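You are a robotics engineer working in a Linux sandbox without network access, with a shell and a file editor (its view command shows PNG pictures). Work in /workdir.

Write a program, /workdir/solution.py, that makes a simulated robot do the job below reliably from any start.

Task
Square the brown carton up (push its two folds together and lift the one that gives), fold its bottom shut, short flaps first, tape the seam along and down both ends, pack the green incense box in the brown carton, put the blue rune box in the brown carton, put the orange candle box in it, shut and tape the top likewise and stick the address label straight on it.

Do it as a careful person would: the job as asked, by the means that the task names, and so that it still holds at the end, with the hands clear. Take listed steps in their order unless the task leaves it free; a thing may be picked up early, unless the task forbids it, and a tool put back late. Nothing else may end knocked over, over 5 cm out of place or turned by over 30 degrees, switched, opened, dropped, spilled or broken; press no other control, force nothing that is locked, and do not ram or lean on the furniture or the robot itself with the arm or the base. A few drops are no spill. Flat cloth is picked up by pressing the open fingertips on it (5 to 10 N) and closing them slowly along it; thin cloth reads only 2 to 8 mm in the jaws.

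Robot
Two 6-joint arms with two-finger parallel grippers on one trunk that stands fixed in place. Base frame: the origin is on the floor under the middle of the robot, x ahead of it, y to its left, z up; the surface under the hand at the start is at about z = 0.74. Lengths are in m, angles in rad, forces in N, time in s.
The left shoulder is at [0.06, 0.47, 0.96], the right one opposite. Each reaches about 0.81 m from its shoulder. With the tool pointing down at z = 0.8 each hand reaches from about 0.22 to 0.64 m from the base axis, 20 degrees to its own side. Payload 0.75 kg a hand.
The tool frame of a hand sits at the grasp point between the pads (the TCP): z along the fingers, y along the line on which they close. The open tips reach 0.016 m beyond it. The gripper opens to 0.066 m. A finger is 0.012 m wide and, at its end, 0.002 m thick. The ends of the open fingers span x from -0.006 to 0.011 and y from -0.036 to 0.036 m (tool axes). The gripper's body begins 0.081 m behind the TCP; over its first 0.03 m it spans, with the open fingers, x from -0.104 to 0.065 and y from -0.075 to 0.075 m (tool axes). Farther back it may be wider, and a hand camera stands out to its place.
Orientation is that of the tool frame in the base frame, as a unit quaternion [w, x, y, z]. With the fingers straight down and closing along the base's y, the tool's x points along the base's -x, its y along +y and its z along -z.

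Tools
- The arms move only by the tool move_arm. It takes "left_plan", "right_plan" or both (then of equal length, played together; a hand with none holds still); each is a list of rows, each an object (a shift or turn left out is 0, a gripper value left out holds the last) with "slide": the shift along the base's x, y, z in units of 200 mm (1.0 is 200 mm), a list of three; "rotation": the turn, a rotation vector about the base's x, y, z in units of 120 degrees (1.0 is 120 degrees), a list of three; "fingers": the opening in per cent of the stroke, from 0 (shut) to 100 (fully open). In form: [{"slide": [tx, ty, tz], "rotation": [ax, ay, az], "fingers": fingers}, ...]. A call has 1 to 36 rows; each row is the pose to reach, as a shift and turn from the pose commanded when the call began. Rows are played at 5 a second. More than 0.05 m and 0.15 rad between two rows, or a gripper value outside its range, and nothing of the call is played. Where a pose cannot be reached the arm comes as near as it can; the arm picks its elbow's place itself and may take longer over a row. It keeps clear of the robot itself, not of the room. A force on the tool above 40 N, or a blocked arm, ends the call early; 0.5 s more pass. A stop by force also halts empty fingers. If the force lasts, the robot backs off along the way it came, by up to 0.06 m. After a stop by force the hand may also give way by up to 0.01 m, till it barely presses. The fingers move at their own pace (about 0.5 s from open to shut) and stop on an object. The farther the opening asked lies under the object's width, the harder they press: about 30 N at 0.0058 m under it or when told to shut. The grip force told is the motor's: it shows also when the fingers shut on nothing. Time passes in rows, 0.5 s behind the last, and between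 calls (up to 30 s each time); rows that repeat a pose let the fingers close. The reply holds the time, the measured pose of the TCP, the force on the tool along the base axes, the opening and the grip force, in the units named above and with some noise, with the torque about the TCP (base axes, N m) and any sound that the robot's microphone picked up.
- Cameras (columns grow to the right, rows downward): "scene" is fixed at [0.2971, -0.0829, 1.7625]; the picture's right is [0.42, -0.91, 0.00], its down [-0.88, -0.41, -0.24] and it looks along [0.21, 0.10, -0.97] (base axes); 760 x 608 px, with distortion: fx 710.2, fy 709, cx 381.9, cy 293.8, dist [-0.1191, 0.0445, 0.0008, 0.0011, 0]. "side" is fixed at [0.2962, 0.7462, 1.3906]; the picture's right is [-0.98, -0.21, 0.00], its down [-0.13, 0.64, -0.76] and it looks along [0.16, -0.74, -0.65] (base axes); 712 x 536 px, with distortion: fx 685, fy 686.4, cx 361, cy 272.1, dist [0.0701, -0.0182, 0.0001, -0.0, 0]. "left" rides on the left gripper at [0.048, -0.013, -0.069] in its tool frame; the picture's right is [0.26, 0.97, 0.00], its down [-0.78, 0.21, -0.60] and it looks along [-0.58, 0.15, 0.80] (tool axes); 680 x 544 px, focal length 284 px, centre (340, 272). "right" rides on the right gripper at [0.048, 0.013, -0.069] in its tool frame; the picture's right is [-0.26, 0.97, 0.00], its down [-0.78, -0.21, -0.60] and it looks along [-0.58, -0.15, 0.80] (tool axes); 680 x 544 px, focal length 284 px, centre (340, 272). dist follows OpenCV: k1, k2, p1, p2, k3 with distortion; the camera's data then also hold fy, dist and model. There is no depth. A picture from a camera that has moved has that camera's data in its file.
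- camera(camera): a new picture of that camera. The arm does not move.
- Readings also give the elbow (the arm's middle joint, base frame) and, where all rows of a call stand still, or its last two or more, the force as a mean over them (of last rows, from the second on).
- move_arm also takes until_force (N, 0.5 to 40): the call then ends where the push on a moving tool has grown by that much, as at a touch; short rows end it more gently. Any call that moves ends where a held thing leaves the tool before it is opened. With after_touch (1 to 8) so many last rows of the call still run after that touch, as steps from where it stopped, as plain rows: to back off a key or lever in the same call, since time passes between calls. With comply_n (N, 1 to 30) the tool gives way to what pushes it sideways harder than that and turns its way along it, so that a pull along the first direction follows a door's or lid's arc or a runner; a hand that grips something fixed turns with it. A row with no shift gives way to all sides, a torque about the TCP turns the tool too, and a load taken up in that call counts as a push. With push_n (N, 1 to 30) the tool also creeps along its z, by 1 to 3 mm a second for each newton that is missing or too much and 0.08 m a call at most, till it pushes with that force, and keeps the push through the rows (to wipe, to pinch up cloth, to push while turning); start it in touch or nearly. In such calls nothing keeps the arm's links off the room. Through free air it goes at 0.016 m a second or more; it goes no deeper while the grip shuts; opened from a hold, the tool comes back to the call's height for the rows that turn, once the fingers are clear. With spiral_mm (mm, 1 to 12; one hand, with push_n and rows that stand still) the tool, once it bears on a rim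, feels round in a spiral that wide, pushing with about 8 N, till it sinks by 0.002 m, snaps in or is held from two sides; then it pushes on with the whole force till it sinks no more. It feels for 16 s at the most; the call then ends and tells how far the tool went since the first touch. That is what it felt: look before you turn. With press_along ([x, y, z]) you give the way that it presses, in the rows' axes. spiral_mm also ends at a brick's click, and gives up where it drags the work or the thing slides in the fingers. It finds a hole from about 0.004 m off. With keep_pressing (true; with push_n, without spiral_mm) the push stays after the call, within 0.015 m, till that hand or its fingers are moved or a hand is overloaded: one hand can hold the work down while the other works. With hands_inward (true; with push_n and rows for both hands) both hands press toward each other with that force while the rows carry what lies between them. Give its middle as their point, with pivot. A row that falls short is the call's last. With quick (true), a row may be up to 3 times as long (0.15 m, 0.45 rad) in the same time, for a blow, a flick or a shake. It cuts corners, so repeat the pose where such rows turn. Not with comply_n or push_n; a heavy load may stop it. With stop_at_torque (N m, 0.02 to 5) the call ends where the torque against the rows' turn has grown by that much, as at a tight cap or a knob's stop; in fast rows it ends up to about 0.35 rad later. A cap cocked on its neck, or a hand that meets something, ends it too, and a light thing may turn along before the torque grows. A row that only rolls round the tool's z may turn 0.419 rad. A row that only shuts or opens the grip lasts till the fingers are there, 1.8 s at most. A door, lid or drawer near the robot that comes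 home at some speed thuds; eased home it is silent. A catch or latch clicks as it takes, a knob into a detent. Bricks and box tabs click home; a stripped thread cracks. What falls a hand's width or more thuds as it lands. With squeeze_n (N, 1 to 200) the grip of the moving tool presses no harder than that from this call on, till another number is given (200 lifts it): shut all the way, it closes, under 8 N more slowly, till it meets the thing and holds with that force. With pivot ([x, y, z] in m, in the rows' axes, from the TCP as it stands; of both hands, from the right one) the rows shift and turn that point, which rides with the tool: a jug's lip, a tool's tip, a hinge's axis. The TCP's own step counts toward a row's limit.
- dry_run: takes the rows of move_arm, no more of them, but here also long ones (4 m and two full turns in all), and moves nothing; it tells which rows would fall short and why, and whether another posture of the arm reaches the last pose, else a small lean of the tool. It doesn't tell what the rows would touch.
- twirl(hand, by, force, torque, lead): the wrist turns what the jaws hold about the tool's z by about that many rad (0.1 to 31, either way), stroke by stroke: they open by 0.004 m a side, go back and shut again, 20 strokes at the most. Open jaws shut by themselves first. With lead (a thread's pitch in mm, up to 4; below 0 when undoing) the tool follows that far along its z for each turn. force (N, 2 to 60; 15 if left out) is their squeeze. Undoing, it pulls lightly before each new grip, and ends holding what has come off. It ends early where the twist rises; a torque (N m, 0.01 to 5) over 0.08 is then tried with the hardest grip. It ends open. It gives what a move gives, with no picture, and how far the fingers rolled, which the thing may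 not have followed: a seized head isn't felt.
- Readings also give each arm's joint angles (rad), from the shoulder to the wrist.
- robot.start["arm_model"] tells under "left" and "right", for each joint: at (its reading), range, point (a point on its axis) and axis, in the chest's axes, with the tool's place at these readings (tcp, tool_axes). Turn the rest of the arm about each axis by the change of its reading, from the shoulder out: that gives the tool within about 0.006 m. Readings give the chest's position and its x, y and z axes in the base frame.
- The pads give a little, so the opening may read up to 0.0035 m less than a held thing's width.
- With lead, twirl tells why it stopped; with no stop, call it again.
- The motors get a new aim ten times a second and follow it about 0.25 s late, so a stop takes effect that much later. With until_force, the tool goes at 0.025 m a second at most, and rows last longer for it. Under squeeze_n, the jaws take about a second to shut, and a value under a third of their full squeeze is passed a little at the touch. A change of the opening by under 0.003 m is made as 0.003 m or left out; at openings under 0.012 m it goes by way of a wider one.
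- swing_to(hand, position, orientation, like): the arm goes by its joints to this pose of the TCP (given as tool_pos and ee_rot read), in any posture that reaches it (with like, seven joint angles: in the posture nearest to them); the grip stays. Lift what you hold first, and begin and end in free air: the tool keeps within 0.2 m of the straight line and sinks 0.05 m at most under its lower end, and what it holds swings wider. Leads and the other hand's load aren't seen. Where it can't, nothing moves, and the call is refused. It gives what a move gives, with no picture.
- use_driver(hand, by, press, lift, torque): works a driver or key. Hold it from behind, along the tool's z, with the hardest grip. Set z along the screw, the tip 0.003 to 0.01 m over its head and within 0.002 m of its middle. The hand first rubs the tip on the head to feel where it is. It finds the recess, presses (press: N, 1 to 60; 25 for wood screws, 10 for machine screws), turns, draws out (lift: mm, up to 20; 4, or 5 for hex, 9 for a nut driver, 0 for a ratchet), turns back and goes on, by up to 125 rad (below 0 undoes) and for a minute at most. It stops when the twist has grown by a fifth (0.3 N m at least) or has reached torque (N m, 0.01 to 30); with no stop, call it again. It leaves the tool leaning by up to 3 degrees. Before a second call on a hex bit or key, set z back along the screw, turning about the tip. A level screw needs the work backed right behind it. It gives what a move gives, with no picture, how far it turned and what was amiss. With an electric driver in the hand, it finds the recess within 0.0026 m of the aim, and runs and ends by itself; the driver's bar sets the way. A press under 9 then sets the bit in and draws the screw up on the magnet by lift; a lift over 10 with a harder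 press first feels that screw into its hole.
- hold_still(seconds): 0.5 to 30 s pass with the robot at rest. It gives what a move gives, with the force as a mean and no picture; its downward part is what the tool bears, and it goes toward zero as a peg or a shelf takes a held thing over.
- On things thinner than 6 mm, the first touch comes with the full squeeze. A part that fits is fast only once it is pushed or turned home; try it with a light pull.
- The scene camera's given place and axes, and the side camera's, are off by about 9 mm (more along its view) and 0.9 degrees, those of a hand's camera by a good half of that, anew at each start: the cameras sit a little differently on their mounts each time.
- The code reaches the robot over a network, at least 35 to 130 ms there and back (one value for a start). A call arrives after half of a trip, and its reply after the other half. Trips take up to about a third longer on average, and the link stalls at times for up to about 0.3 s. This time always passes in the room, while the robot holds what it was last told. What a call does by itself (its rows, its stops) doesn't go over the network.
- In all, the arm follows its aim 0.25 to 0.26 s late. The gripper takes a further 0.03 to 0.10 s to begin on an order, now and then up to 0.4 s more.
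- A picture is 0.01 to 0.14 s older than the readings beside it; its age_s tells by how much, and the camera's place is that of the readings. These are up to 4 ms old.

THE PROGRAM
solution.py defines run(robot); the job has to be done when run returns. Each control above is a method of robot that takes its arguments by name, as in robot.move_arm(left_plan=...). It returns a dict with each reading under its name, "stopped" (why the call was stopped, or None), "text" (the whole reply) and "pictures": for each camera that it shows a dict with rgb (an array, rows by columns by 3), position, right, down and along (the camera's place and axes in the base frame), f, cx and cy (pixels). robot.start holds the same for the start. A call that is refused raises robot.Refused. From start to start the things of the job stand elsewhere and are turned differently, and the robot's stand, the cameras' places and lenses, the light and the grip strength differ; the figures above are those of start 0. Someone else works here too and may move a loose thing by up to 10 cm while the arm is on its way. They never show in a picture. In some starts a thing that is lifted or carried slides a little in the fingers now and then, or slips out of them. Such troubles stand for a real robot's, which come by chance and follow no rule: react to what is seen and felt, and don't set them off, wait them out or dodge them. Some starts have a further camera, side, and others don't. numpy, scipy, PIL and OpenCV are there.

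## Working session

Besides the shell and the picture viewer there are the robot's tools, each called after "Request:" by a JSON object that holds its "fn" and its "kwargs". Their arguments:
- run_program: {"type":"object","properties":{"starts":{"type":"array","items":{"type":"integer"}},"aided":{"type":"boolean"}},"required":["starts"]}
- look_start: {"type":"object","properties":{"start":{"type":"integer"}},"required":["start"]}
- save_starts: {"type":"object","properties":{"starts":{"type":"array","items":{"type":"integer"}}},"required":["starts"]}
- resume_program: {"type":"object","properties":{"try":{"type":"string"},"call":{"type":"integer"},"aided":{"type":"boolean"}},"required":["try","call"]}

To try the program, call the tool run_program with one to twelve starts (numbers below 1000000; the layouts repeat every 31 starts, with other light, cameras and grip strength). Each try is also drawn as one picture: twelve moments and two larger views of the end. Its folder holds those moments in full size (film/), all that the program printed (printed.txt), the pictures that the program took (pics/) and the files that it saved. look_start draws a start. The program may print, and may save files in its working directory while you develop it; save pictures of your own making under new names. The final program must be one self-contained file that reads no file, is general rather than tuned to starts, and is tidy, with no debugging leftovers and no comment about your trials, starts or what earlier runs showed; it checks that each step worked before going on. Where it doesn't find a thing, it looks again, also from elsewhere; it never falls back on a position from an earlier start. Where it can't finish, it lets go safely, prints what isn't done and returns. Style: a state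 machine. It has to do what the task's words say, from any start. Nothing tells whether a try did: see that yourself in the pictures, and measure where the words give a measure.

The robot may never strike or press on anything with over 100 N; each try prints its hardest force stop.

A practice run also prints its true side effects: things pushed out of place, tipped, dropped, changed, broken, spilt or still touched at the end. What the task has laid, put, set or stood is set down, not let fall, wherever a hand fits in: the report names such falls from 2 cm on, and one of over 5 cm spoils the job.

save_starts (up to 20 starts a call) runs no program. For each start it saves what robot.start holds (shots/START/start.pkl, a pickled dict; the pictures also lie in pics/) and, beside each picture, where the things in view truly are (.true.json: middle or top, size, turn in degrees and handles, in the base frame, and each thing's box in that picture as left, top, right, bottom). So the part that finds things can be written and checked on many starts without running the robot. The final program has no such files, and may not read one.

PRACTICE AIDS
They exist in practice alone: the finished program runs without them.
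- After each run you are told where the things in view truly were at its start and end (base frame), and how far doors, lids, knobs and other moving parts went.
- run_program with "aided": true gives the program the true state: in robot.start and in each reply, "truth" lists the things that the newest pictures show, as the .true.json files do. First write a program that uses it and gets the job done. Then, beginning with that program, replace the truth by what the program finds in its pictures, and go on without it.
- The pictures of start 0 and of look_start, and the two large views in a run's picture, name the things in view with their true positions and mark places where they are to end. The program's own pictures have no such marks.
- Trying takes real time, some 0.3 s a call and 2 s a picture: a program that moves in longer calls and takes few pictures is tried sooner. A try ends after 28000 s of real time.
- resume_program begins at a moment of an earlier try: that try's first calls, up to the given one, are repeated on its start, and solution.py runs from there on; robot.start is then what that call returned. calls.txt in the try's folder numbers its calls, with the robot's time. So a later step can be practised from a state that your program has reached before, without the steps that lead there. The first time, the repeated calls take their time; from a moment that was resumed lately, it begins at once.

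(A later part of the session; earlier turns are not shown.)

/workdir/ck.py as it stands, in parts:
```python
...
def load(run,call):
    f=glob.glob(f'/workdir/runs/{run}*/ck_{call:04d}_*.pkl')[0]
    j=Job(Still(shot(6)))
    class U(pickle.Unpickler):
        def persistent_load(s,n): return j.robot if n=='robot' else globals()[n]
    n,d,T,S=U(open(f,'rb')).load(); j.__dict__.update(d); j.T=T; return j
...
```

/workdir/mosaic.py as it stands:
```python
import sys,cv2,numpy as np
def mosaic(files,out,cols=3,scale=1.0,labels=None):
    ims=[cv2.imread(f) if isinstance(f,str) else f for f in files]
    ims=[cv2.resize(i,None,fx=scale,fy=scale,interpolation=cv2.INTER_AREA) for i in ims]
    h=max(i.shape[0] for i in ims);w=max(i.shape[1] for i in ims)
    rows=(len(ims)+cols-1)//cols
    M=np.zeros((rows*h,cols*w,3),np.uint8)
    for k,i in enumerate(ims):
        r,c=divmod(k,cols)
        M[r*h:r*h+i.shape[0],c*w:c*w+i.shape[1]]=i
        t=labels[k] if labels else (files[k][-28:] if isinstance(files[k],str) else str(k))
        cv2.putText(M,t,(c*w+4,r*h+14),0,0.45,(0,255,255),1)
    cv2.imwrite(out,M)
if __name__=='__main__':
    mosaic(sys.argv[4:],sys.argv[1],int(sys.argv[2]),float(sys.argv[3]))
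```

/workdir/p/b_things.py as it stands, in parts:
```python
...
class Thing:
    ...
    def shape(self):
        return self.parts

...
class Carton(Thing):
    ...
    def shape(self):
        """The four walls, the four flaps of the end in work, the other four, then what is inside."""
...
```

Request:
{"fn": "run_program", "kwargs": {"starts": [349,350,351,352,353,354,355,356]}}

```text
start 349: the program ran to its end; ended at 1303 s after 701 calls; force stops 0; side effects: none; picture: runs/146_start349/film.png
truly, at the start (base frame, m): brown carton middle [0.465, 0.009, 0.742], turned -105.0 degrees; green incense box middle [0.365, 0.335, 0.762], turned -87.0 degrees; brown carton inside top [0.422, 0.021, 0.818], turned -105.0 degrees; blue rune box middle [0.437, -0.35, 0.765], turned -94.0 degrees; orange candle box middle [0.537, -0.333, 0.774], turned -83.0 degrees; address label middle [0.5, 0.335, 0.824], turned -90.0 degrees; brown carton left bottom flap middle [0.392, 0.065, 0.748], turned to 0.0 degrees (shut 90.0, open 0.0); brown carton front bottom flap middle [0.379, 0.033, 0.742], turned to 0.0 degrees (shut 90.0, open 0.0); brown carton back bottom flap middle [0.34, -0.112, 0.751], turned to 0.0 degrees (shut 90.0, open 0.0); brown carton left wall middle [0.474, 0.043, 0.748], turned to 2.0 degrees (shut 90.0, open 0.0); brown carton back wall middle [0.426, -0.135, 0.751], turned to 178.0 degrees (shut 90.0, open 0.0); brown carton back top flap middle [0.512, -0.159, 0.751], turned to 0.0 degrees (shut 90.0, open 0.0); brown carton left top flap middle [0.556, 0.021, 0.748], turned to 0.0 degrees (shut 90.0, open 0.0); brown carton front top flap middle [0.551, -0.014, 0.742], turned to 0.0 degrees (shut 90.0, open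 0.0); order board middle [0.465, 0.335, 0.744], turned -90.0 degrees; label feeder middle [0.526, 0.335, 0.786], turned -90.0 degrees
truly, at the end (base frame, m): brown carton middle [0.538, -0.048, 0.792], turned -56.0 degrees; green incense box middle [0.444, -0.127, 0.76], turned -57.0 degrees; brown carton inside top [0.474, -0.091, 0.748], turned -56.0 degrees; blue rune box middle [0.516, -0.115, 0.763], turned -56.0 degrees; orange candle box middle [0.468, -0.042, 0.772], turned 33.0 degrees; address label middle [0.493, -0.072, 0.845], turned -146.0 degrees; brown carton back top flap middle [0.442, -0.112, 0.843], turned to 89.9 degrees (shut 90.0, open 0.0); brown carton back wall middle [0.41, -0.134, 0.792], turned to 90.2 degrees (shut 90.0, open 0.0); brown carton left top flap middle [0.433, -0.03, 0.839], turned to 89.9 degrees (shut 90.0, open 0.0); brown carton right top flap middle [0.515, -0.152, 0.839], turned to 89.9 degrees (shut 90.0, open 0.0); brown carton left wall middle [0.412, 0.002, 0.792], turned to 89.8 degrees (shut 90.0, open 0.0); brown carton back bottom flap middle [0.442, -0.112, 0.742], turned to 90.0 degrees (shut 90.0, open 0.0); brown carton front top flap middle [0.506, -0.069, 0.843], turned to 90.2 degrees (shut 90.0, open 0.0); order board middle [0.465, 0.335, 0.744], turned -90.0 degrees; brown carton left bottom flap middle [0.433, -0.03, 0.745], turned to 89.7 degrees (shut 90.0, open 0.0); brown carton right wall middle [0.536, -0.184, 0.792], turned to 89.8 degrees (shut 90.0, open 0.0)
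truly, parts that move: brown carton left bottom flap turns from 90 (shut) to 0 (open) degrees: 0 at the start, -21.6 to 90 on the way, 89.7 at the end; brown carton front bottom flap turns from 90 (shut) to 0 (open) degrees: 0 at the start, 0 to 90.3 on the way, 90 at the end; brown carton back bottom flap turns from 90 (shut) to 0 (open) degrees: 0 at the start, -0.6 to 90.3 on the way, 90 at the end; brown carton left wall turns from 90 (shut) to 0 (open) degrees: 2 at the start, 2 to 110.6 on the way, 89.8 at the end; brown carton back wall turns from 90 (shut) to 0 (open) degrees: 178 at the start, 69.4 to 178 on the way, 90.2 at the end; brown carton back top flap turns from 90 (shut) to 0 (open) degrees: 0 at the start, -39.2 to 90.3 on the way, 89.9 at the end; brown carton left top flap turns from 90 (shut) to 0 (open) degrees: 0 at the start, -41.3 to 97.3 on the way, 89.9 at the end; brown carton front top flap turns from 90 (shut) to 0 (open) degrees: 0 at the start, -37.4 to 90.3 on the way, 90.2 at the end
The job is done.

start 350: the program ran to its end; ended at 1274 s after 689 calls; force stops 0; side effects: none; picture: runs/146_start350/film.png
truly, at the start (base frame, m): brown carton middle [0.44, 0.048, 0.742], turned -79.0 degrees; green incense box middle [0.534, 0.221, 0.762], turned 1.0 degrees; brown carton inside top [0.396, 0.04, 0.818], turned -79.0 degrees; blue rune box middle [0.595, -0.504, 0.765], turned 80.0 degrees; orange candle box middle [0.494, -0.509, 0.774], turned 91.0 degrees; address label middle [0.539, 0.356, 0.824], turned -2.0 degrees; brown carton back bottom flap middle [0.382, -0.116, 0.751], turned to 0.0 degrees (shut 90.0, open 0.0); brown carton left bottom flap middle [0.35, 0.066, 0.748], turned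 to 0.0 degrees (shut 90.0, open 0.0); brown carton front bottom flap middle [0.353, 0.031, 0.742], turned to 0.0 degrees (shut 90.0, open 0.0); brown carton left wall middle [0.433, 0.083, 0.748], turned to 2.0 degrees (shut 90.0, open 0.0); brown carton back wall middle [0.469, -0.099, 0.751], turned to 178.0 degrees (shut 90.0, open 0.0); red tape gun middle [0.489, -0.362, 0.778], turned -175.0 degrees; brown carton left top flap middle [0.517, 0.099, 0.748], turned to 0.0 degrees (shut 90.0, open 0.0); brown carton front top flap middle [0.527, 0.066, 0.742], turned to 0.0 degrees (shut 90.0, open 0.0); brown carton back top flap middle [0.556, -0.081, 0.751], turned to 0.0 degrees (shut 90.0, open 0.0); tape gun board middle [0.482, -0.423, 0.744], turned 85.0 degrees
truly, at the end (base frame, m): brown carton middle [0.528, -0.043, 0.792], turned -55.0 degrees; green incense box middle [0.415, -0.107, 0.76], turned -56.0 degrees; brown carton inside top [0.465, -0.086, 0.748], turned -55.0 degrees; blue rune box middle [0.508, -0.109, 0.763], turned 125.0 degrees; orange candle box middle [0.459, -0.033, 0.772], turned -56.0 degrees; address label middle [0.444, -0.101, 0.845], turned -146.0 degrees; brown carton back top flap middle [0.433, -0.109, 0.843], turned to 89.9 degrees (shut 90.0, open 0.0); brown carton back wall middle [0.402, -0.13, 0.792], turned to 90.2 degrees (shut 90.0, open 0.0); brown carton left top flap middle [0.423, -0.026, 0.839], turned to 89.7 degrees (shut 90.0, open 0.0); brown carton left wall middle [0.401, 0.005, 0.792], turned to 89.8 degrees (shut 90.0, open 0.0); brown carton right top flap middle [0.507, -0.147, 0.839], turned to 89.7 degrees (shut 90.0, open 0.0); brown carton back bottom flap middle [0.433, -0.109, 0.742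], turned to 90.0 degrees (shut 90.0, open 0.0); brown carton front top flap middle [0.497, -0.065, 0.843], turned to 90.0 degrees (shut 90.0, open 0.0); red tape gun middle [0.486, -0.36, 0.778], turned -175.0 degrees; brown carton left bottom flap middle [0.423, -0.026, 0.745], turned to 89.7 degrees (shut 90.0, open 0.0); brown carton right wall middle [0.528, -0.179, 0.792], turned to 89.8 degrees (shut 90.0, open 0.0)
truly, parts that move: brown carton back bottom flap turns from 90 (shut) to 0 (open) degrees: 0 at the start, -1.5 to 90.3 on the way, 90 at the end; brown carton left bottom flap turns from 90 (shut) to 0 (open) degrees: 0 at the start, -21.1 to 90.7 on the way, 89.7 at the end; brown carton front bottom flap turns from 90 (shut) to 0 (open) degrees: 0 at the start, -1.5 to 90.3 on the way, 90 at the end; brown carton left wall turns from 90 (shut) to 0 (open) degrees: 2 at the start, 2 to 108.4 on the way, 89.8 at the end; brown carton back wall turns from 90 (shut) to 0 (open) degrees: 178 at the start, 71.6 to 178 on the way, 90.2 at the end; brown carton left top flap turns from 90 (shut) to 0 (open) degrees: 0 at the start, -41.1 to 99 on the way, 89.7 at the end; brown carton front top flap turns from 90 (shut) to 0 (open) degrees: 0 at the start, -37.2 to 90.2 on the way, 90 at the end; brown carton back top flap turns from 90 (shut) to 0 (open) degrees: 0 at the start, -41.7 to 90.3 on the way, 89.9 at the end
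The job is done.

start 351: the program ran to its end; ended at 1287 s after 705 calls; force stops 0; side effects: none; picture: runs/146_start351/film.png
truly, at the start (base frame, m): brown carton middle [0.385, -0.016, 0.742], turned -86.0 degrees; green incense box middle [0.378, 0.273, 0.762], turned -71.0 degrees; brown carton inside top [0.341, -0.019, 0.818], turned -86.0 degrees; blue rune box middle [0.34, -0.569, 0.765], turned -4.0 degrees; orange candle box middle [0.323, -0.469, 0.774], turned 7.0 degrees; address label middle [0.508, 0.309, 0.824], turned -74.0 degrees; brown carton left wall middle [0.383, 0.019, 0.748], turned to 2.0 degrees (shut 90.0, open 0.0); brown carton left bottom flap middle [0.298, 0.014, 0.748], turned to 0.0 degrees (shut 90.0, open 0.0); brown carton back bottom flap middle [0.307, -0.171, 0.751], turned to 0.0 degrees (shut 90.0, open 0.0); brown carton back wall middle [0.395, -0.165, 0.751], turned to 178.0 degrees (shut 90.0, open 0.0); brown carton front bottom flap middle [0.297, -0.022, 0.742], turned to 0.0 degrees (shut 90.0, open 0.0); brown carton left top flap middle [0.468, 0.025, 0.748], turned to 0.0 degrees (shut 90.0, open 0.0); brown carton front top flap middle [0.474, -0.01, 0.742], turned to 0.0 degrees (shut 90.0, open 0.0); brown carton back top flap middle [0.484, -0.159, 0.751], turned to 0.0 degrees (shut 90.0, open 0.0); red tape gun middle [0.468, -0.447, 0.778], turned 101.0 degrees; tape gun board middle [0.407, -0.448, 0.744], turned 1.0 degrees
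truly, at the end (base frame, m): brown carton middle [0.533, -0.05, 0.792], turned -57.0 degrees; green incense box middle [0.44, -0.126, 0.76], turned -56.0 degrees; blue rune box middle [0.51, -0.114, 0.763], turned 122.0 degrees; orange candle box middle [0.46, -0.039, 0.772], turned -148.0 degrees; address label middle [0.488, -0.08, 0.845], turned -146.0 degrees; brown carton back wall middle [0.405, -0.134, 0.792], turned to 90.1 degrees (shut 90.0, open 0.0); brown carton back top flap middle [0.437, -0.113, 0.843], turned to 89.9 degrees (shut 90.0, open 0.0); brown carton left top flap middle [0.429, -0.031, 0.839], turned to 89.9 degrees (shut 90.0, open 0.0); brown carton right top flap middle [0.51, -0.153, 0.839], turned to 89.9 degrees (shut 90.0, open 0.0); brown carton left wall middle [0.408, 0.001, 0.792], turned to 89.9 degrees (shut 90.0, open 0.0); brown carton back bottom flap middle [0.437, -0.113, 0.742], turned to 90.0 degrees (shut 90.0, open 0.0); brown carton front top flap middle [0.502, -0.071, 0.843], turned to 90.2 degrees (shut 90.0, open 0.0); order board middle [0.474, 0.3, 0.744], turned -74.0 degrees; brown carton left bottom flap middle [0.429, -0.031, 0.745], turned to 89.7 degrees (shut 90.0, open 0.0); tape gun board middle [0.407, -0.448, 0.744], turned 1.0 degrees; brown carton right wall middle [0.531, -0.185, 0.792], turned to 89.9 degrees (shut 90.0, open 0.0)
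truly, parts that move: brown carton left wall turns from 90 (shut) to 0 (open) degrees: 2 at the start, 2 to 109.3 on the way, 89.9 at the end; brown carton left bottom flap turns from 90 (shut) to 0 (open) degrees: 0 at the start, -22.9 to 92 on the way, 89.7 at the end; brown carton back bottom flap turns from 90 (shut) to 0 (open) degrees: 0 at the start, -0.7 to 90.3 on the way, 90 at the end; brown carton back wall turns from 90 (shut) to 0 (open) degrees: 178 at the start, 70.7 to 178 on the way, 90.1 at the end; brown carton front bottom flap turns from 90 (shut) to 0 (open) degrees: 0 at the start, -0.5 to 90.3 on the way, 90 at the end; brown carton left top flap turns from 90 (shut) to 0 (open) degrees: 0 at the start, -41.3 to 95.2 on the way, 89.9 at the end; brown carton front top flap turns from 90 (shut) to 0 (open) degrees: 0 at the start, -39.1 to 90.3 on the way, 90.2 at the end; brown carton back top flap turns from 90 (shut) to 0 (open) degrees: 0 at the start, -42.2 to 90.3 on the way, 89.9 at the end
The job is done.

start 352: the program ran to its end; ended at 1469 s after 824 calls; force stops 0; side effects: none; picture: runs/146_start352/film.png
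truly, at the start (base frame, m): green incense box middle [0.415, 0.285, 0.762], turned -87.0 degrees; brown carton inside top [0.447, 0.034, 0.818], turned -91.0 degrees; blue rune box middle [0.485, -0.582, 0.765], turned 2.0 degrees; orange candle box middle [0.458, -0.484, 0.774], turned 13.0 degrees; address label middle [0.55, 0.285, 0.824], turned -90.0 degrees; brown carton left bottom flap middle [0.407, 0.07, 0.748], turned to 0.0 degrees (shut 90.0, open 0.0); brown carton back bottom flap middle [0.401, -0.115, 0.751], turned to 0.0 degrees (shut 90.0, open 0.0); brown carton right bottom flap middle [0.404, -0.151, 0.744], turned to -0.0 degrees (shut 90.0, open 0.0); brown carton front bottom flap middle [0.403, 0.035, 0.742], turned to 0.0 degrees (shut 90.0, open 0.0); brown carton left wall middle [0.492, 0.069, 0.748], turned to 2.0 degrees (shut 90.0, open 0.0); brown carton back wall middle [0.49, -0.116, 0.751], turned to 178.0 degrees (shut 90.0, open 0.0); brown carton right wall middle [0.489, -0.152, 0.744], turned to 2.0 degrees (shut 90.0, open 0.0); brown carton left top flap middle [0.577, 0.068, 0.748], turned to 0.0 degrees (shut 90.0, open 0.0); order board middle [0.515, 0.285, 0.744], turned -90.0 degrees; brown carton front top flap middle [0.58, 0.032, 0.742], turned to 0.0 degrees (shut 90.0, open 0.0); brown carton right top flap middle [0.574, -0.153, 0.744], turned to -0.0 degrees (shut 90.0, open 0.0)
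truly, at the end (base frame, m): brown carton middle [0.534, -0.054, 0.792], turned -53.0 degrees; green incense box middle [0.443, -0.135, 0.76], turned -52.0 degrees; brown carton inside top [0.473, -0.1, 0.748], turned -53.0 degrees; blue rune box middle [0.516, -0.124, 0.763], turned 127.0 degrees; orange candle box middle [0.462, -0.048, 0.772], turned -144.0 degrees; address label middle [0.491, -0.081, 0.846], turned -143.0 degrees; brown carton back top flap middle [0.442, -0.124, 0.843], turned to 89.8 degrees (shut 90.0, open 0.0); brown carton back wall middle [0.412, -0.147, 0.792], turned to 90.2 degrees (shut 90.0, open 0.0); brown carton left top flap middle [0.429, -0.042, 0.839], turned to 89.7 degrees (shut 90.0, open 0.0); brown carton left wall middle [0.406, -0.011, 0.792], turned to 89.8 degrees (shut 90.0, open 0.0); brown carton right top flap middle [0.518, -0.159, 0.839], turned to 89.7 degrees (shut 90.0, open 0.0); brown carton back bottom flap middle [0.442, -0.124, 0.742], turned to 90.0 degrees (shut 90.0, open 0.0); brown carton front top flap middle [0.504, -0.077, 0.843], turned to 90.0 degrees (shut 90.0, open 0.0); brown carton left bottom flap middle [0.429, -0.042, 0.745], turned to 89.7 degrees (shut 90.0, open 0.0); brown carton right wall middle [0.541, -0.19, 0.792], turned to 89.8 degrees (shut 90.0, open 0.0); brown carton right bottom flap middle [0.518, -0.159, 0.745], turned to 89.7 degrees (shut 90.0, open 0.0)
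truly, parts that move: brown carton left bottom flap turns from 90 (shut) to 0 (open) degrees: 0 at the start, -21.7 to 91.5 on the way, 89.7 at the end; brown carton back bottom flap turns from 90 (shut) to 0 (open) degrees: 0 at the start, 0 to 90.3 on the way, 90 at the end; brown carton right bottom flap turns from 90 (shut) to 0 (open) degrees: -0 at the start, -22.1 to 97.9 on the way, 89.7 at the end; brown carton front bottom flap turns from 90 (shut) to 0 (open) degrees: 0 at the start, 0 to 90.3 on the way, 90 at the end; brown carton left wall turns from 90 (shut) to 0 (open) degrees: 2 at the start, 2 to 108.5 on the way, 89.8 at the end; brown carton back wall turns from 90 (shut) to 0 (open) degrees: 178 at the start, 71.5 to 178 on the way, 90.2 at the end; brown carton right wall turns from 90 (shut) to 0 (open) degrees: 2 at the start, 2 to 108.5 on the way, 89.8 at the end; brown carton left top flap turns from 90 (shut) to 0 (open) degrees: 0 at the start, -40 to 92.9 on the way, 89.7 at the end
Trouble as I tried to tape the seam: right hand out of reach, approached as far as the arm can
The job is done.

start 353: the program ran to its end; ended at 1334 s after 720 calls; force stops 0; side effects: none; picture: runs/146_start353/film.png
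truly, at the start (base frame, m): brown carton middle [0.421, 0.036, 0.742], turned -88.0 degrees; green incense box middle [0.43, 0.415, 0.762], turned -179.0 degrees; brown carton inside top [0.377, 0.035, 0.818], turned -88.0 degrees; blue rune box middle [0.604, -0.456, 0.765], turned 91.0 degrees; orange candle box middle [0.507, -0.482, 0.774], turned 102.0 degrees; address label middle [0.425, 0.28, 0.824], turned 178.0 degrees; label feeder middle [0.424, 0.254, 0.786], turned 178.0 degrees; brown carton left wall middle [0.42, 0.071, 0.748], turned to 2.0 degrees (shut 90.0, open 0.0); brown carton left bottom flap middle [0.336, 0.069, 0.748], turned to 0.0 degrees (shut 90.0, open 0.0); brown carton front bottom flap middle [0.333, 0.034, 0.742], turned to 0.0 degrees (shut 90.0, open 0.0); brown carton left top flap middle [0.505, 0.074, 0.748], turned to 0.0 degrees (shut 90.0, open 0.0); order board middle [0.426, 0.315, 0.744], turned 178.0 degrees; brown carton front top flap middle [0.51, 0.039, 0.742], turned to 0.0 degrees (shut 90.0, open 0.0); brown carton back bottom flap middle [0.337, -0.116, 0.751], turned to 0.0 degrees (shut 90.0, open 0.0); brown carton right bottom flap middle [0.341, -0.151, 0.744], turned to -0.0 degrees (shut 90.0, open 0.0); brown carton back wall middle [0.425, -0.114, 0.751], turned to 178.0 degrees (shut 90.0, open 0.0)
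truly, at the end (base frame, m): brown carton middle [0.536, -0.045, 0.792], turned -56.0 degrees; green incense box middle [0.436, -0.119, 0.76], turned 122.0 degrees; brown carton inside top [0.473, -0.088, 0.748], turned -56.0 degrees; blue rune box middle [0.515, -0.114, 0.763], turned -56.0 degrees; orange candle box middle [0.467, -0.04, 0.772], turned -146.0 degrees; address label middle [0.492, -0.073, 0.845], turned -146.0 degrees; brown carton back top flap middle [0.441, -0.11, 0.843], turned to 89.9 degrees (shut 90.0, open 0.0); brown carton back wall middle [0.409, -0.131, 0.792], turned to 90.1 degrees (shut 90.0, open 0.0); label feeder middle [0.424, 0.254, 0.786], turned 178.0 degrees; brown carton left top flap middle [0.431, -0.027, 0.839], turned to 89.9 degrees (shut 90.0, open 0.0); red tape gun middle [0.454, -0.34, 0.778], turned -165.0 degrees; order board middle [0.426, 0.315, 0.744], turned 178.0 degrees; brown carton right top flap middle [0.514, -0.149, 0.839], turned to 89.9 degrees (shut 90.0, open 0.0); brown carton left wall middle [0.41, 0.004, 0.792], turned to 89.9 degrees (shut 90.0, open 0.0); brown carton back bottom flap middle [0.441, -0.11, 0.742], turned to 90.0 degrees (shut 90.0, open 0.0); brown carton front top flap middle [0.505, -0.066, 0.843], turned to 90.2 degrees (shut 90.0, open 0.0)
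truly, parts that move: brown carton left wall turns from 90 (shut) to 0 (open) degrees: 2 at the start, 2 to 108.5 on the way, 89.9 at the end; brown carton left bottom flap turns from 90 (shut) to 0 (open) degrees: 0 at the start, -21.4 to 90 on the way, 89.7 at the end; brown carton front bottom flap turns from 90 (shut) to 0 (open) degrees: 0 at the start, 0 to 90.3 on the way, 90 at the end; brown carton left top flap turns from 90 (shut) to 0 (open) degrees: 0 at the start, -41.8 to 96.9 on the way, 89.9 at the end; brown carton front top flap turns from 90 (shut) to 0 (open) degrees: 0 at the start, -38.7 to 90.3 on the way, 90.2 at the end; brown carton back bottom flap turns from 90 (shut) to 0 (open) degrees: 0 at the start, -1 to 90.3 on the way, 90 at the end; brown carton right bottom flap turns from 90 (shut) to 0 (open) degrees: -0 at the start, -22.4 to 99.4 on the way, 89.7 at the end; brown carton back wall turns from 90 (shut) to 0 (open) degrees: 178 at the start, 71.5 to 178 on the way, 90.1 at the end
Trouble as I tried to press the long flaps in: the carton is not as expected
The job is done.

start 354: the program ran to its end; ended at 1297 s after 705 calls; force stops 0; side effects: none; picture: runs/146_start354/film.png
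truly, at the start (base frame, m): green incense box middle [0.408, 0.453, 0.762], turned -174.0 degrees; brown carton inside top [0.42, 0.085, 0.818], turned -90.0 degrees; blue rune box middle [0.663, -0.45, 0.765], turned 102.0 degrees; orange candle box middle [0.572, -0.493, 0.774], turned 113.0 degrees; address label middle [0.416, 0.318, 0.824], turned -177.0 degrees; label feeder middle [0.418, 0.292, 0.786], turned -177.0 degrees; brown carton left bottom flap middle [0.38, 0.12, 0.748], turned to 0.0 degrees (shut 90.0, open 0.0); brown carton left wall middle [0.465, 0.12, 0.748], turned to 2.0 degrees (shut 90.0, open 0.0); brown carton front bottom flap middle [0.376, 0.085, 0.742], turned to 0.0 degrees (shut 90.0, open 0.0); brown carton back bottom flap middle [0.376, -0.065, 0.751], turned to 0.0 degrees (shut 90.0, open 0.0); brown carton left top flap middle [0.55, 0.12, 0.748], turned to 0.0 degrees (shut 90.0, open 0.0); brown carton back wall middle [0.465, -0.065, 0.751], turned to 178.0 degrees (shut 90.0, open 0.0); brown carton front top flap middle [0.554, 0.085, 0.742], turned to 0.0 degrees (shut 90.0, open 0.0); order board middle [0.414, 0.353, 0.744], turned -177.0 degrees; brown carton back top flap middle [0.554, -0.065, 0.751], turned to 0.0 degrees (shut 90.0, open 0.0); red tape gun middle [0.511, -0.359, 0.778], turned -153.0 degrees
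truly, at the end (base frame, m): brown carton middle [0.539, -0.046, 0.792], turned -57.0 degrees; green incense box middle [0.436, -0.105, 0.76], turned 120.0 degrees; brown carton inside top [0.475, -0.088, 0.748], turned -57.0 degrees; blue rune box middle [0.515, -0.114, 0.763], turned 123.0 degrees; orange candle box middle [0.467, -0.041, 0.772], turned -148.0 degrees; address label middle [0.492, -0.074, 0.845], turned -146.0 degrees; label feeder middle [0.418, 0.292, 0.786], turned -177.0 degrees; brown carton back wall middle [0.41, -0.13, 0.792], turned to 90.2 degrees (shut 90.0, open 0.0); brown carton back top flap middle [0.443, -0.109, 0.843], turned to 89.9 degrees (shut 90.0, open 0.0); brown carton left top flap middle [0.435, -0.026, 0.839], turned to 89.9 degrees (shut 90.0, open 0.0); order board middle [0.414, 0.353, 0.744], turned -177.0 degrees; brown carton right top flap middle [0.515, -0.15, 0.839], turned to 89.9 degrees (shut 90.0, open 0.0); brown carton left wall middle [0.414, 0.006, 0.792], turned to 89.8 degrees (shut 90.0, open 0.0); brown carton back bottom flap middle [0.443, -0.109, 0.742], turned to 90.0 degrees (shut 90.0, open 0.0); brown carton front top flap middle [0.507, -0.067, 0.843], turned to 90.2 degrees (shut 90.0, open 0.0); red tape gun middle [0.509, -0.357, 0.778], turned -156.0 degrees
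truly, parts that move: brown carton left bottom flap turns from 90 (shut) to 0 (open) degrees: 0 at the start, -22 to 90 on the way, 89.7 at the end; brown carton left wall turns from 90 (shut) to 0 (open) degrees: 2 at the start, 2 to 108.8 on the way, 89.8 at the end; brown carton front bottom flap turns from 90 (shut) to 0 (open) degrees: 0 at the start, 0 to 90.3 on the way, 90 at the end; brown carton back bottom flap turns from 90 (shut) to 0 (open) degrees: 0 at the start, 0 to 90.3 on the way, 90 at the end; brown carton left top flap turns from 90 (shut) to 0 (open) degrees: 0 at the start, -43.1 to 95.6 on the way, 89.9 at the end; brown carton back wall turns from 90 (shut) to 0 (open) degrees: 178 at the start, 71.2 to 178 on the way, 90.2 at the end; brown carton front top flap turns from 90 (shut) to 0 (open) degrees: 0 at the start, -38.9 to 90.3 on the way, 90.2 at the end; brown carton back top flap turns from 90 (shut) to 0 (open) degrees: 0 at the start, -40 to 90.3 on the way, 89.9 at the end
The job is done.

start 355: the program ran to its end; ended at 1272 s after 726 calls; force stops 0; side effects: none; picture: runs/146_start355/film.png
truly, at the start (base frame, m): brown carton middle [0.415, 0.048, 0.742], turned -79.0 degrees; green incense box middle [0.359, 0.326, 0.762], turned -88.0 degrees; brown carton inside top [0.372, 0.039, 0.818], turned -79.0 degrees; blue rune box middle [0.568, -0.501, 0.765], turned 72.0 degrees; orange candle box middle [0.467, -0.493, 0.774], turned 83.0 degrees; address label middle [0.494, 0.325, 0.824], turned -91.0 degrees; brown carton left bottom flap middle [0.325, 0.066, 0.748], turned to 0.0 degrees (shut 90.0, open 0.0); brown carton back bottom flap middle [0.358, -0.116, 0.751], turned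 to 0.0 degrees (shut 90.0, open 0.0); brown carton left wall middle [0.408, 0.083, 0.748], turned to 2.0 degrees (shut 90.0, open 0.0); brown carton front bottom flap middle [0.328, 0.031, 0.742], turned to 0.0 degrees (shut 90.0, open 0.0); brown carton back wall middle [0.445, -0.099, 0.751], turned to 178.0 degrees (shut 90.0, open 0.0); red tape gun middle [0.482, -0.347, 0.778], turned 177.0 degrees; brown carton left top flap middle [0.492, 0.099, 0.748], turned to 0.0 degrees (shut 90.0, open 0.0); brown carton front top flap middle [0.502, 0.066, 0.742], turned to 0.0 degrees (shut 90.0, open 0.0); brown carton back top flap middle [0.532, -0.081, 0.751], turned to 0.0 degrees (shut 90.0, open 0.0); tape gun board middle [0.467, -0.406, 0.744], turned 77.0 degrees
truly, at the end (base frame, m): brown carton middle [0.536, -0.042, 0.792], turned -56.0 degrees; green incense box middle [0.443, -0.12, 0.76], turned -56.0 degrees; brown carton inside top [0.472, -0.085, 0.748], turned -56.0 degrees; blue rune box middle [0.515, -0.106, 0.763], turned 124.0 degrees; orange candle box middle [0.464, -0.034, 0.772], turned 123.0 degrees; address label middle [0.49, -0.066, 0.846], turned -146.0 degrees; brown carton back top flap middle [0.44, -0.107, 0.843], turned to 89.9 degrees (shut 90.0, open 0.0); brown carton back wall middle [0.409, -0.128, 0.792], turned to 90.2 degrees (shut 90.0, open 0.0); brown carton left top flap middle [0.431, -0.024, 0.839], turned to 89.9 degrees (shut 90.0, open 0.0); brown carton right top flap middle [0.514, -0.146, 0.839], turned to 89.9 degrees (shut 90.0, open 0.0); brown carton left wall middle [0.409, 0.007, 0.792], turned to 89.8 degrees (shut 90.0, open 0.0); red tape gun middle [0.491, -0.346, 0.778], turned 175.0 degrees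; brown carton back bottom flap middle [0.44, -0.107, 0.742], turned to 90.0 degrees (shut 90.0, open 0.0); order board middle [0.459, 0.325, 0.744], turned -91.0 degrees; brown carton front top flap middle [0.504, -0.063, 0.843], turned to 90.2 degrees (shut 90.0, open 0.0); brown carton left bottom flap middle [0.431, -0.024, 0.745], turned to 89.7 degrees (shut 90.0, open 0.0)
truly, parts that move: brown carton left bottom flap turns from 90 (shut) to 0 (open) degrees: 0 at the start, -21.4 to 90 on the way, 89.7 at the end; brown carton back bottom flap turns from 90 (shut) to 0 (open) degrees: 0 at the start, -0.3 to 90.3 on the way, 90 at the end; brown carton left wall turns from 90 (shut) to 0 (open) degrees: 2 at the start, 2 to 108.4 on the way, 89.8 at the end; brown carton front bottom flap turns from 90 (shut) to 0 (open) degrees: 0 at the start, -0.4 to 90.3 on the way, 90 at the end; brown carton back wall turns from 90 (shut) to 0 (open) degrees: 178 at the start, 71.6 to 178 on the way, 90.2 at the end; brown carton left top flap turns from 90 (shut) to 0 (open) degrees: 0 at the start, -41.6 to 94.2 on the way, 89.9 at the end; brown carton front top flap turns from 90 (shut) to 0 (open) degrees: 0 at the start, -37.3 to 90.3 on the way, 90.2 at the end; brown carton back top flap turns from 90 (shut) to 0 (open) degrees: 0 at the start, -40.1 to 90.3 on the way, 89.9 at the end
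The job is done.

start 356: the program ran to its end; ended at 1223 s after 692 calls; force stops 0; side effects: none; picture: runs/146_start356/film.png
truly, at the start (base frame, m): brown carton middle [0.415, 0.035, 0.742], turned -90.0 degrees; green incense box middle [0.54, 0.415, 0.762], turned 178.0 degrees; brown carton inside top [0.37, 0.035, 0.818], turned -90.0 degrees; blue rune box middle [0.52, -0.302, 0.765], turned -173.0 degrees; orange candle box middle [0.556, -0.397, 0.774], turned -162.0 degrees; address label middle [0.528, 0.28, 0.824], turned 175.0 degrees; brown carton back bottom flap middle [0.326, -0.115, 0.751], turned to 0.0 degrees (shut 90.0, open 0.0); brown carton back wall middle [0.415, -0.115, 0.751], turned to 178.0 degrees (shut 90.0, open 0.0); brown carton front bottom flap middle [0.326, 0.035, 0.742], turned to 0.0 degrees (shut 90.0, open 0.0); brown carton back top flap middle [0.504, -0.115, 0.751], turned to 0.0 degrees (shut 90.0, open 0.0); brown carton left bottom flap middle [0.33, 0.07, 0.748], turned to 0.0 degrees (shut 90.0, open 0.0); brown carton left wall middle [0.415, 0.07, 0.748], turned to 2.0 degrees (shut 90.0, open 0.0); brown carton front top flap middle [0.504, 0.035, 0.742], turned to 0.0 degrees (shut 90.0, open 0.0); brown carton left top flap middle [0.5, 0.07, 0.748], turned to 0.0 degrees (shut 90.0, open 0.0); label feeder middle [0.525, 0.254, 0.786], turned 175.0 degrees; red tape gun middle [0.417, -0.446, 0.778], turned -68.0 degrees
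truly, at the end (base frame, m): brown carton middle [0.538, -0.051, 0.792], turned -58.0 degrees; green incense box middle [0.436, -0.119, 0.76], turned 124.0 degrees; brown carton inside top [0.474, -0.092, 0.748], turned -58.0 degrees; blue rune box middle [0.512, -0.115, 0.763], turned -58.0 degrees; orange candle box middle [0.467, -0.039, 0.772], turned -58.0 degrees; address label middle [0.493, -0.079, 0.845], turned -148.0 degrees; brown carton back wall middle [0.409, -0.133, 0.792], turned to 90.1 degrees (shut 90.0, open 0.0); brown carton back top flap middle [0.441, -0.113, 0.843], turned to 89.9 degrees (shut 90.0, open 0.0); brown carton left top flap middle [0.434, -0.03, 0.839], turned to 89.9 degrees (shut 90.0, open 0.0); brown carton right top flap middle [0.513, -0.154, 0.839], turned to 89.9 degrees (shut 90.0, open 0.0); brown carton back bottom flap middle [0.441, -0.113, 0.742], turned to 90.0 degrees (shut 90.0, open 0.0); brown carton left wall middle [0.414, 0.002, 0.792], turned to 89.9 degrees (shut 90.0, open 0.0); brown carton front top flap middle [0.506, -0.071, 0.843], turned to 90.2 degrees (shut 90.0, open 0.0); red tape gun middle [0.41, -0.443, 0.778], turned -67.0 degrees; label feeder middle [0.526, 0.254, 0.786], turned 175.0 degrees; brown carton right wall middle [0.533, -0.187, 0.792], turned to 89.9 degrees (shut 90.0, open 0.0)
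truly, parts that move: brown carton back bottom flap turns from 90 (shut) to 0 (open) degrees: 0 at the start, 0 to 90.3 on the way, 90 at the end; brown carton back wall turns from 90 (shut) to 0 (open) degrees: 178 at the start, 69.9 to 178 on the way, 90.1 at the end; brown carton front bottom flap turns from 90 (shut) to 0 (open) degrees: 0 at the start, -1.3 to 90.3 on the way, 90 at the end; brown carton back top flap turns from 90 (shut) to 0 (open) degrees: 0 at the start, -40.4 to 90.3 on the way, 89.9 at the end; brown carton left bottom flap turns from 90 (shut) to 0 (open) degrees: 0 at the start, -20.1 to 90.1 on the way, 89.7 at the end; brown carton left wall turns from 90 (shut) to 0 (open) degrees: 2 at the start, 2 to 110.1 on the way, 89.9 at the end; brown carton front top flap turns from 90 (shut) to 0 (open) degrees: 0 at the start, -34.6 to 90.3 on the way, 90.2 at the end; brown carton left top flap turns from 90 (shut) to 0 (open) degrees: 0 at the start, -41.7 to 93.4 on the way, 89.9 at the end
The job is done.
```

```bash
cd /workdir && export OMP_NUM_THREADS=1 OPENBLAS_NUM_THREADS=1 && cat > ends.py <<'E'
"""for each try of a batch: both end walls before the top is taped and at the end, and the top"""
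import sys,glob,json,cv2,numpy as np
from mosaic import mosaic
ims,labels=[],[]
for d in sorted(glob.glob(f'runs/{sys.argv[1]}_start*'))[int(sys.argv[2]):int(sys.argv[3])]:
    fs=sorted(glob.glob(d+'/pics/*.png'),key=lambda f:int(f.split('/')[-1].split('_')[0])); num=lambda f:int(f.split('/')[-1].split('_')[0])
    T=[fs[i:i+3] for i in range(len(fs)-2) if [f.split('_')[-1] for f in fs[i:i+3]]==['left.png','right.png','scene.png'] and num(fs[i+1])-num(fs[i])>1 and num(fs[i+2])-num(fs[i+1])==1]
    k=max(i for i in range(1,len(T)) if num(T[i][0])-num(T[i-1][0])>90)
    for f in T[k-2][:2]+T[-1]:
        im=cv2.imread(f); h,w=im.shape[:2]; cam=f.split('_')[-1][:-4]
        if cam=='scene':
            j=json.load(open(f[:-4]+'.json')); p=np.array([0.46,-0.06,0.84])-j['position']; z=p@j['along']; c=(j['cx']+j['f']*(p@j['right'])/z,j['cy']+j['f']*(p@j['down'])/z); r=(140,140)
        else: c=(w/2-(25 if cam=='right' else 0),h/2-135); r=(125,125)
        x,y=int(max(0,c[0]-r[0])),int(max(0,c[1]-r[1]))
        im=cv2.resize(im[y:y+2*r[1],x:x+2*r[0]],(256,256),interpolation=cv2.INTER_CUBIC)
        im=(255*np.clip(im/np.percentile(im,98),0,1)**0.75).astype('u1')
        ims.append(im); labels.append(d.split('start')[1]+' '+f.split('/')[-1][:-4])
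mosaic(ims,sys.argv[4],5,1.0,labels)
E
python3 ends.py 146 0 4 v/m1.png; python3 ends.py 146 4 8 v/m2.png
```

```text
(no output)
```

View /workdir/v/m1.png

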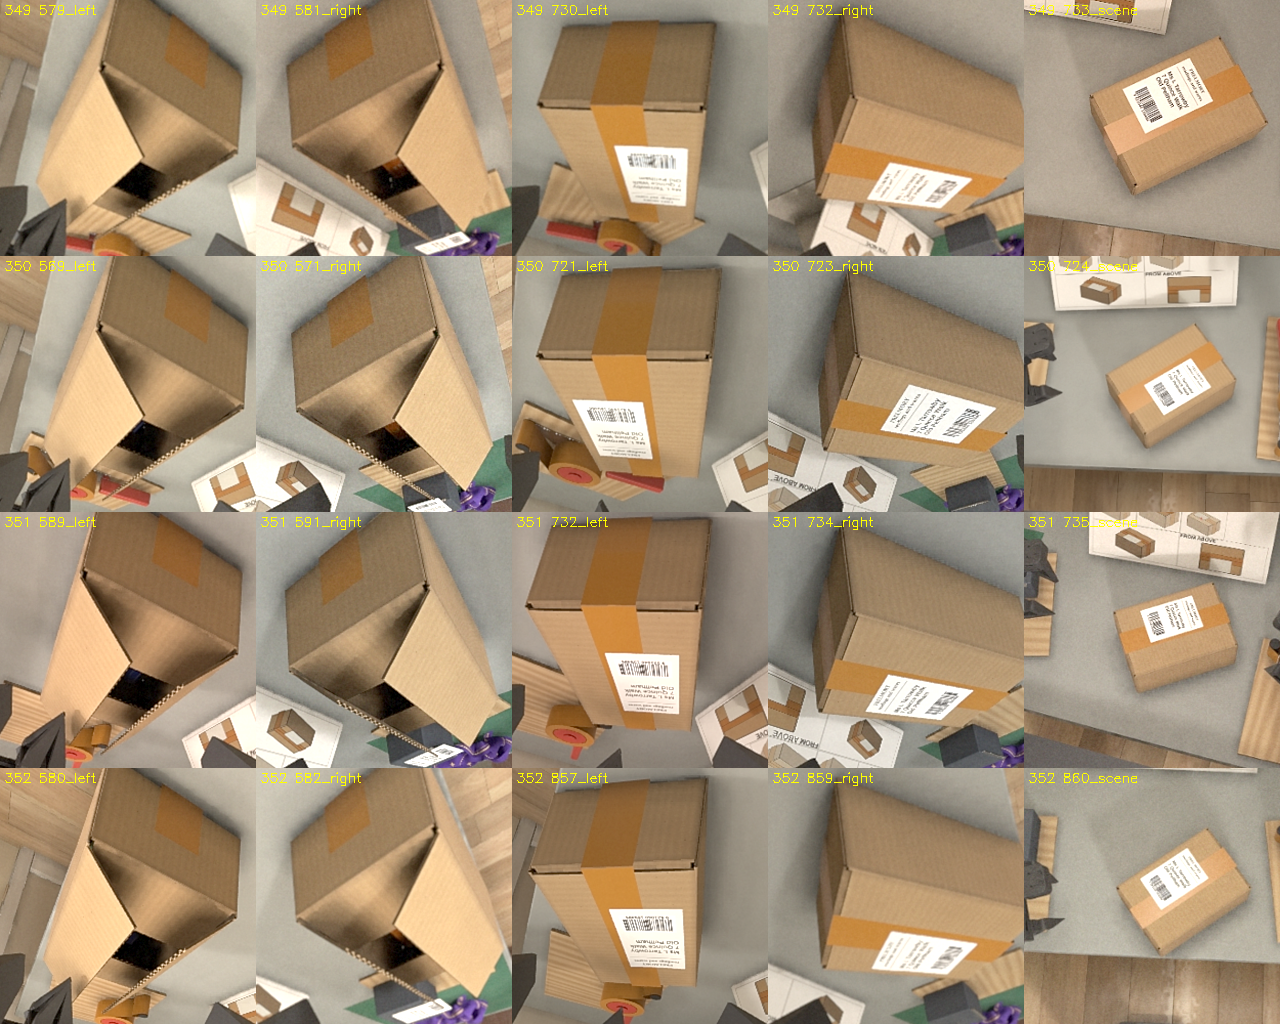

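View /workdir/v/m2.png

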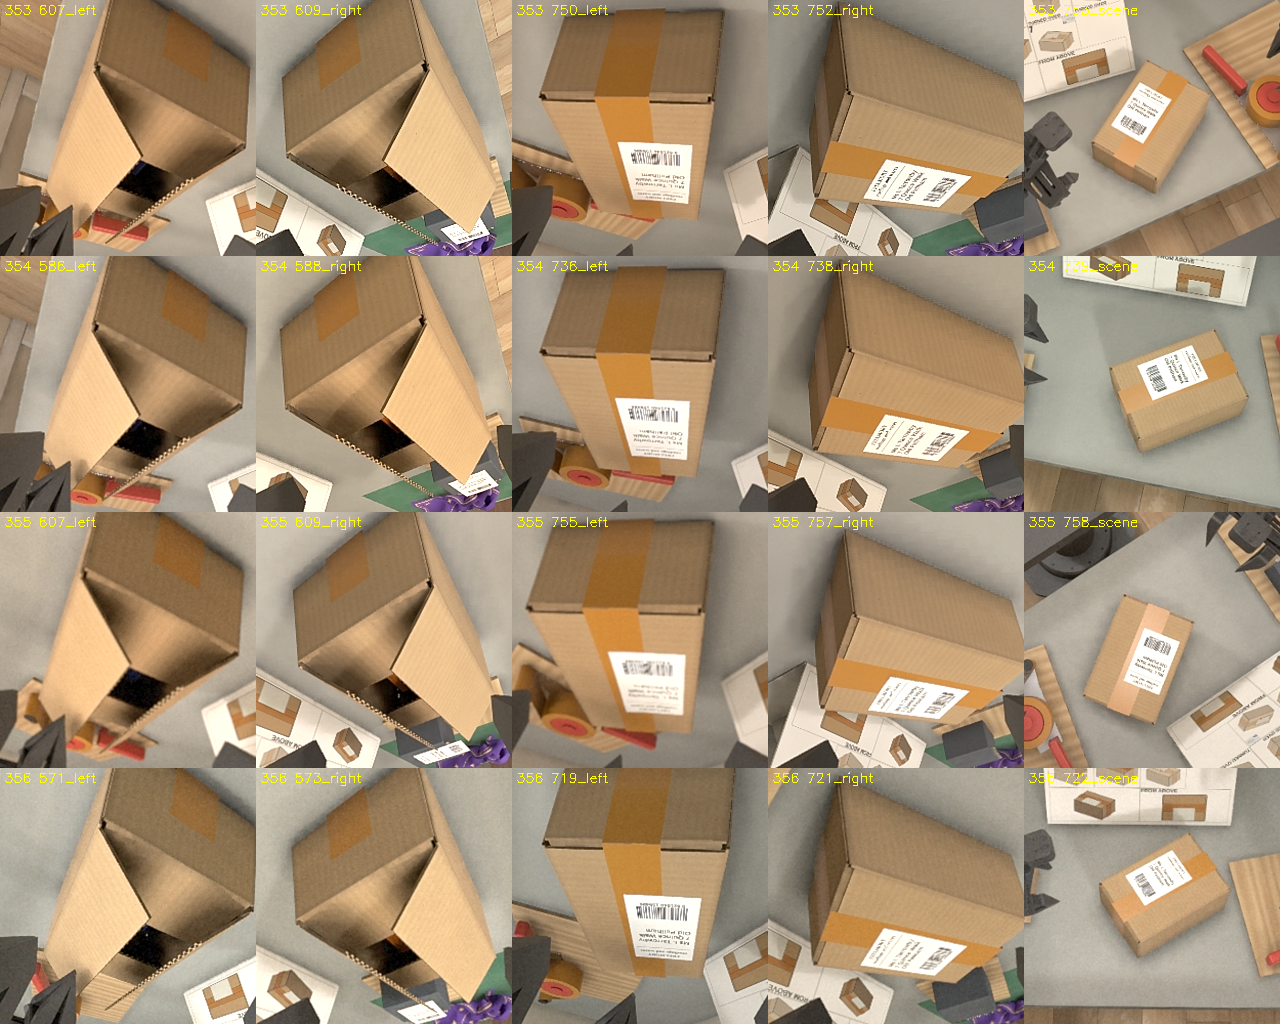

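```bash
cd /workdir && md5sum solution.py old/solution_146.py && wc -l solution.py && ls runs | tail -12
```

```text
adc185869d31899a31791c31f3cce4ae  solution.py
adc185869d31899a31791c31f3cce4ae  old/solution_146.py
2885 solution.py
145_start345
145_start346
145_start347
145_start348
146_start349
146_start350
146_start351
146_start352
146_start353
146_start354
146_start355
146_start356
```

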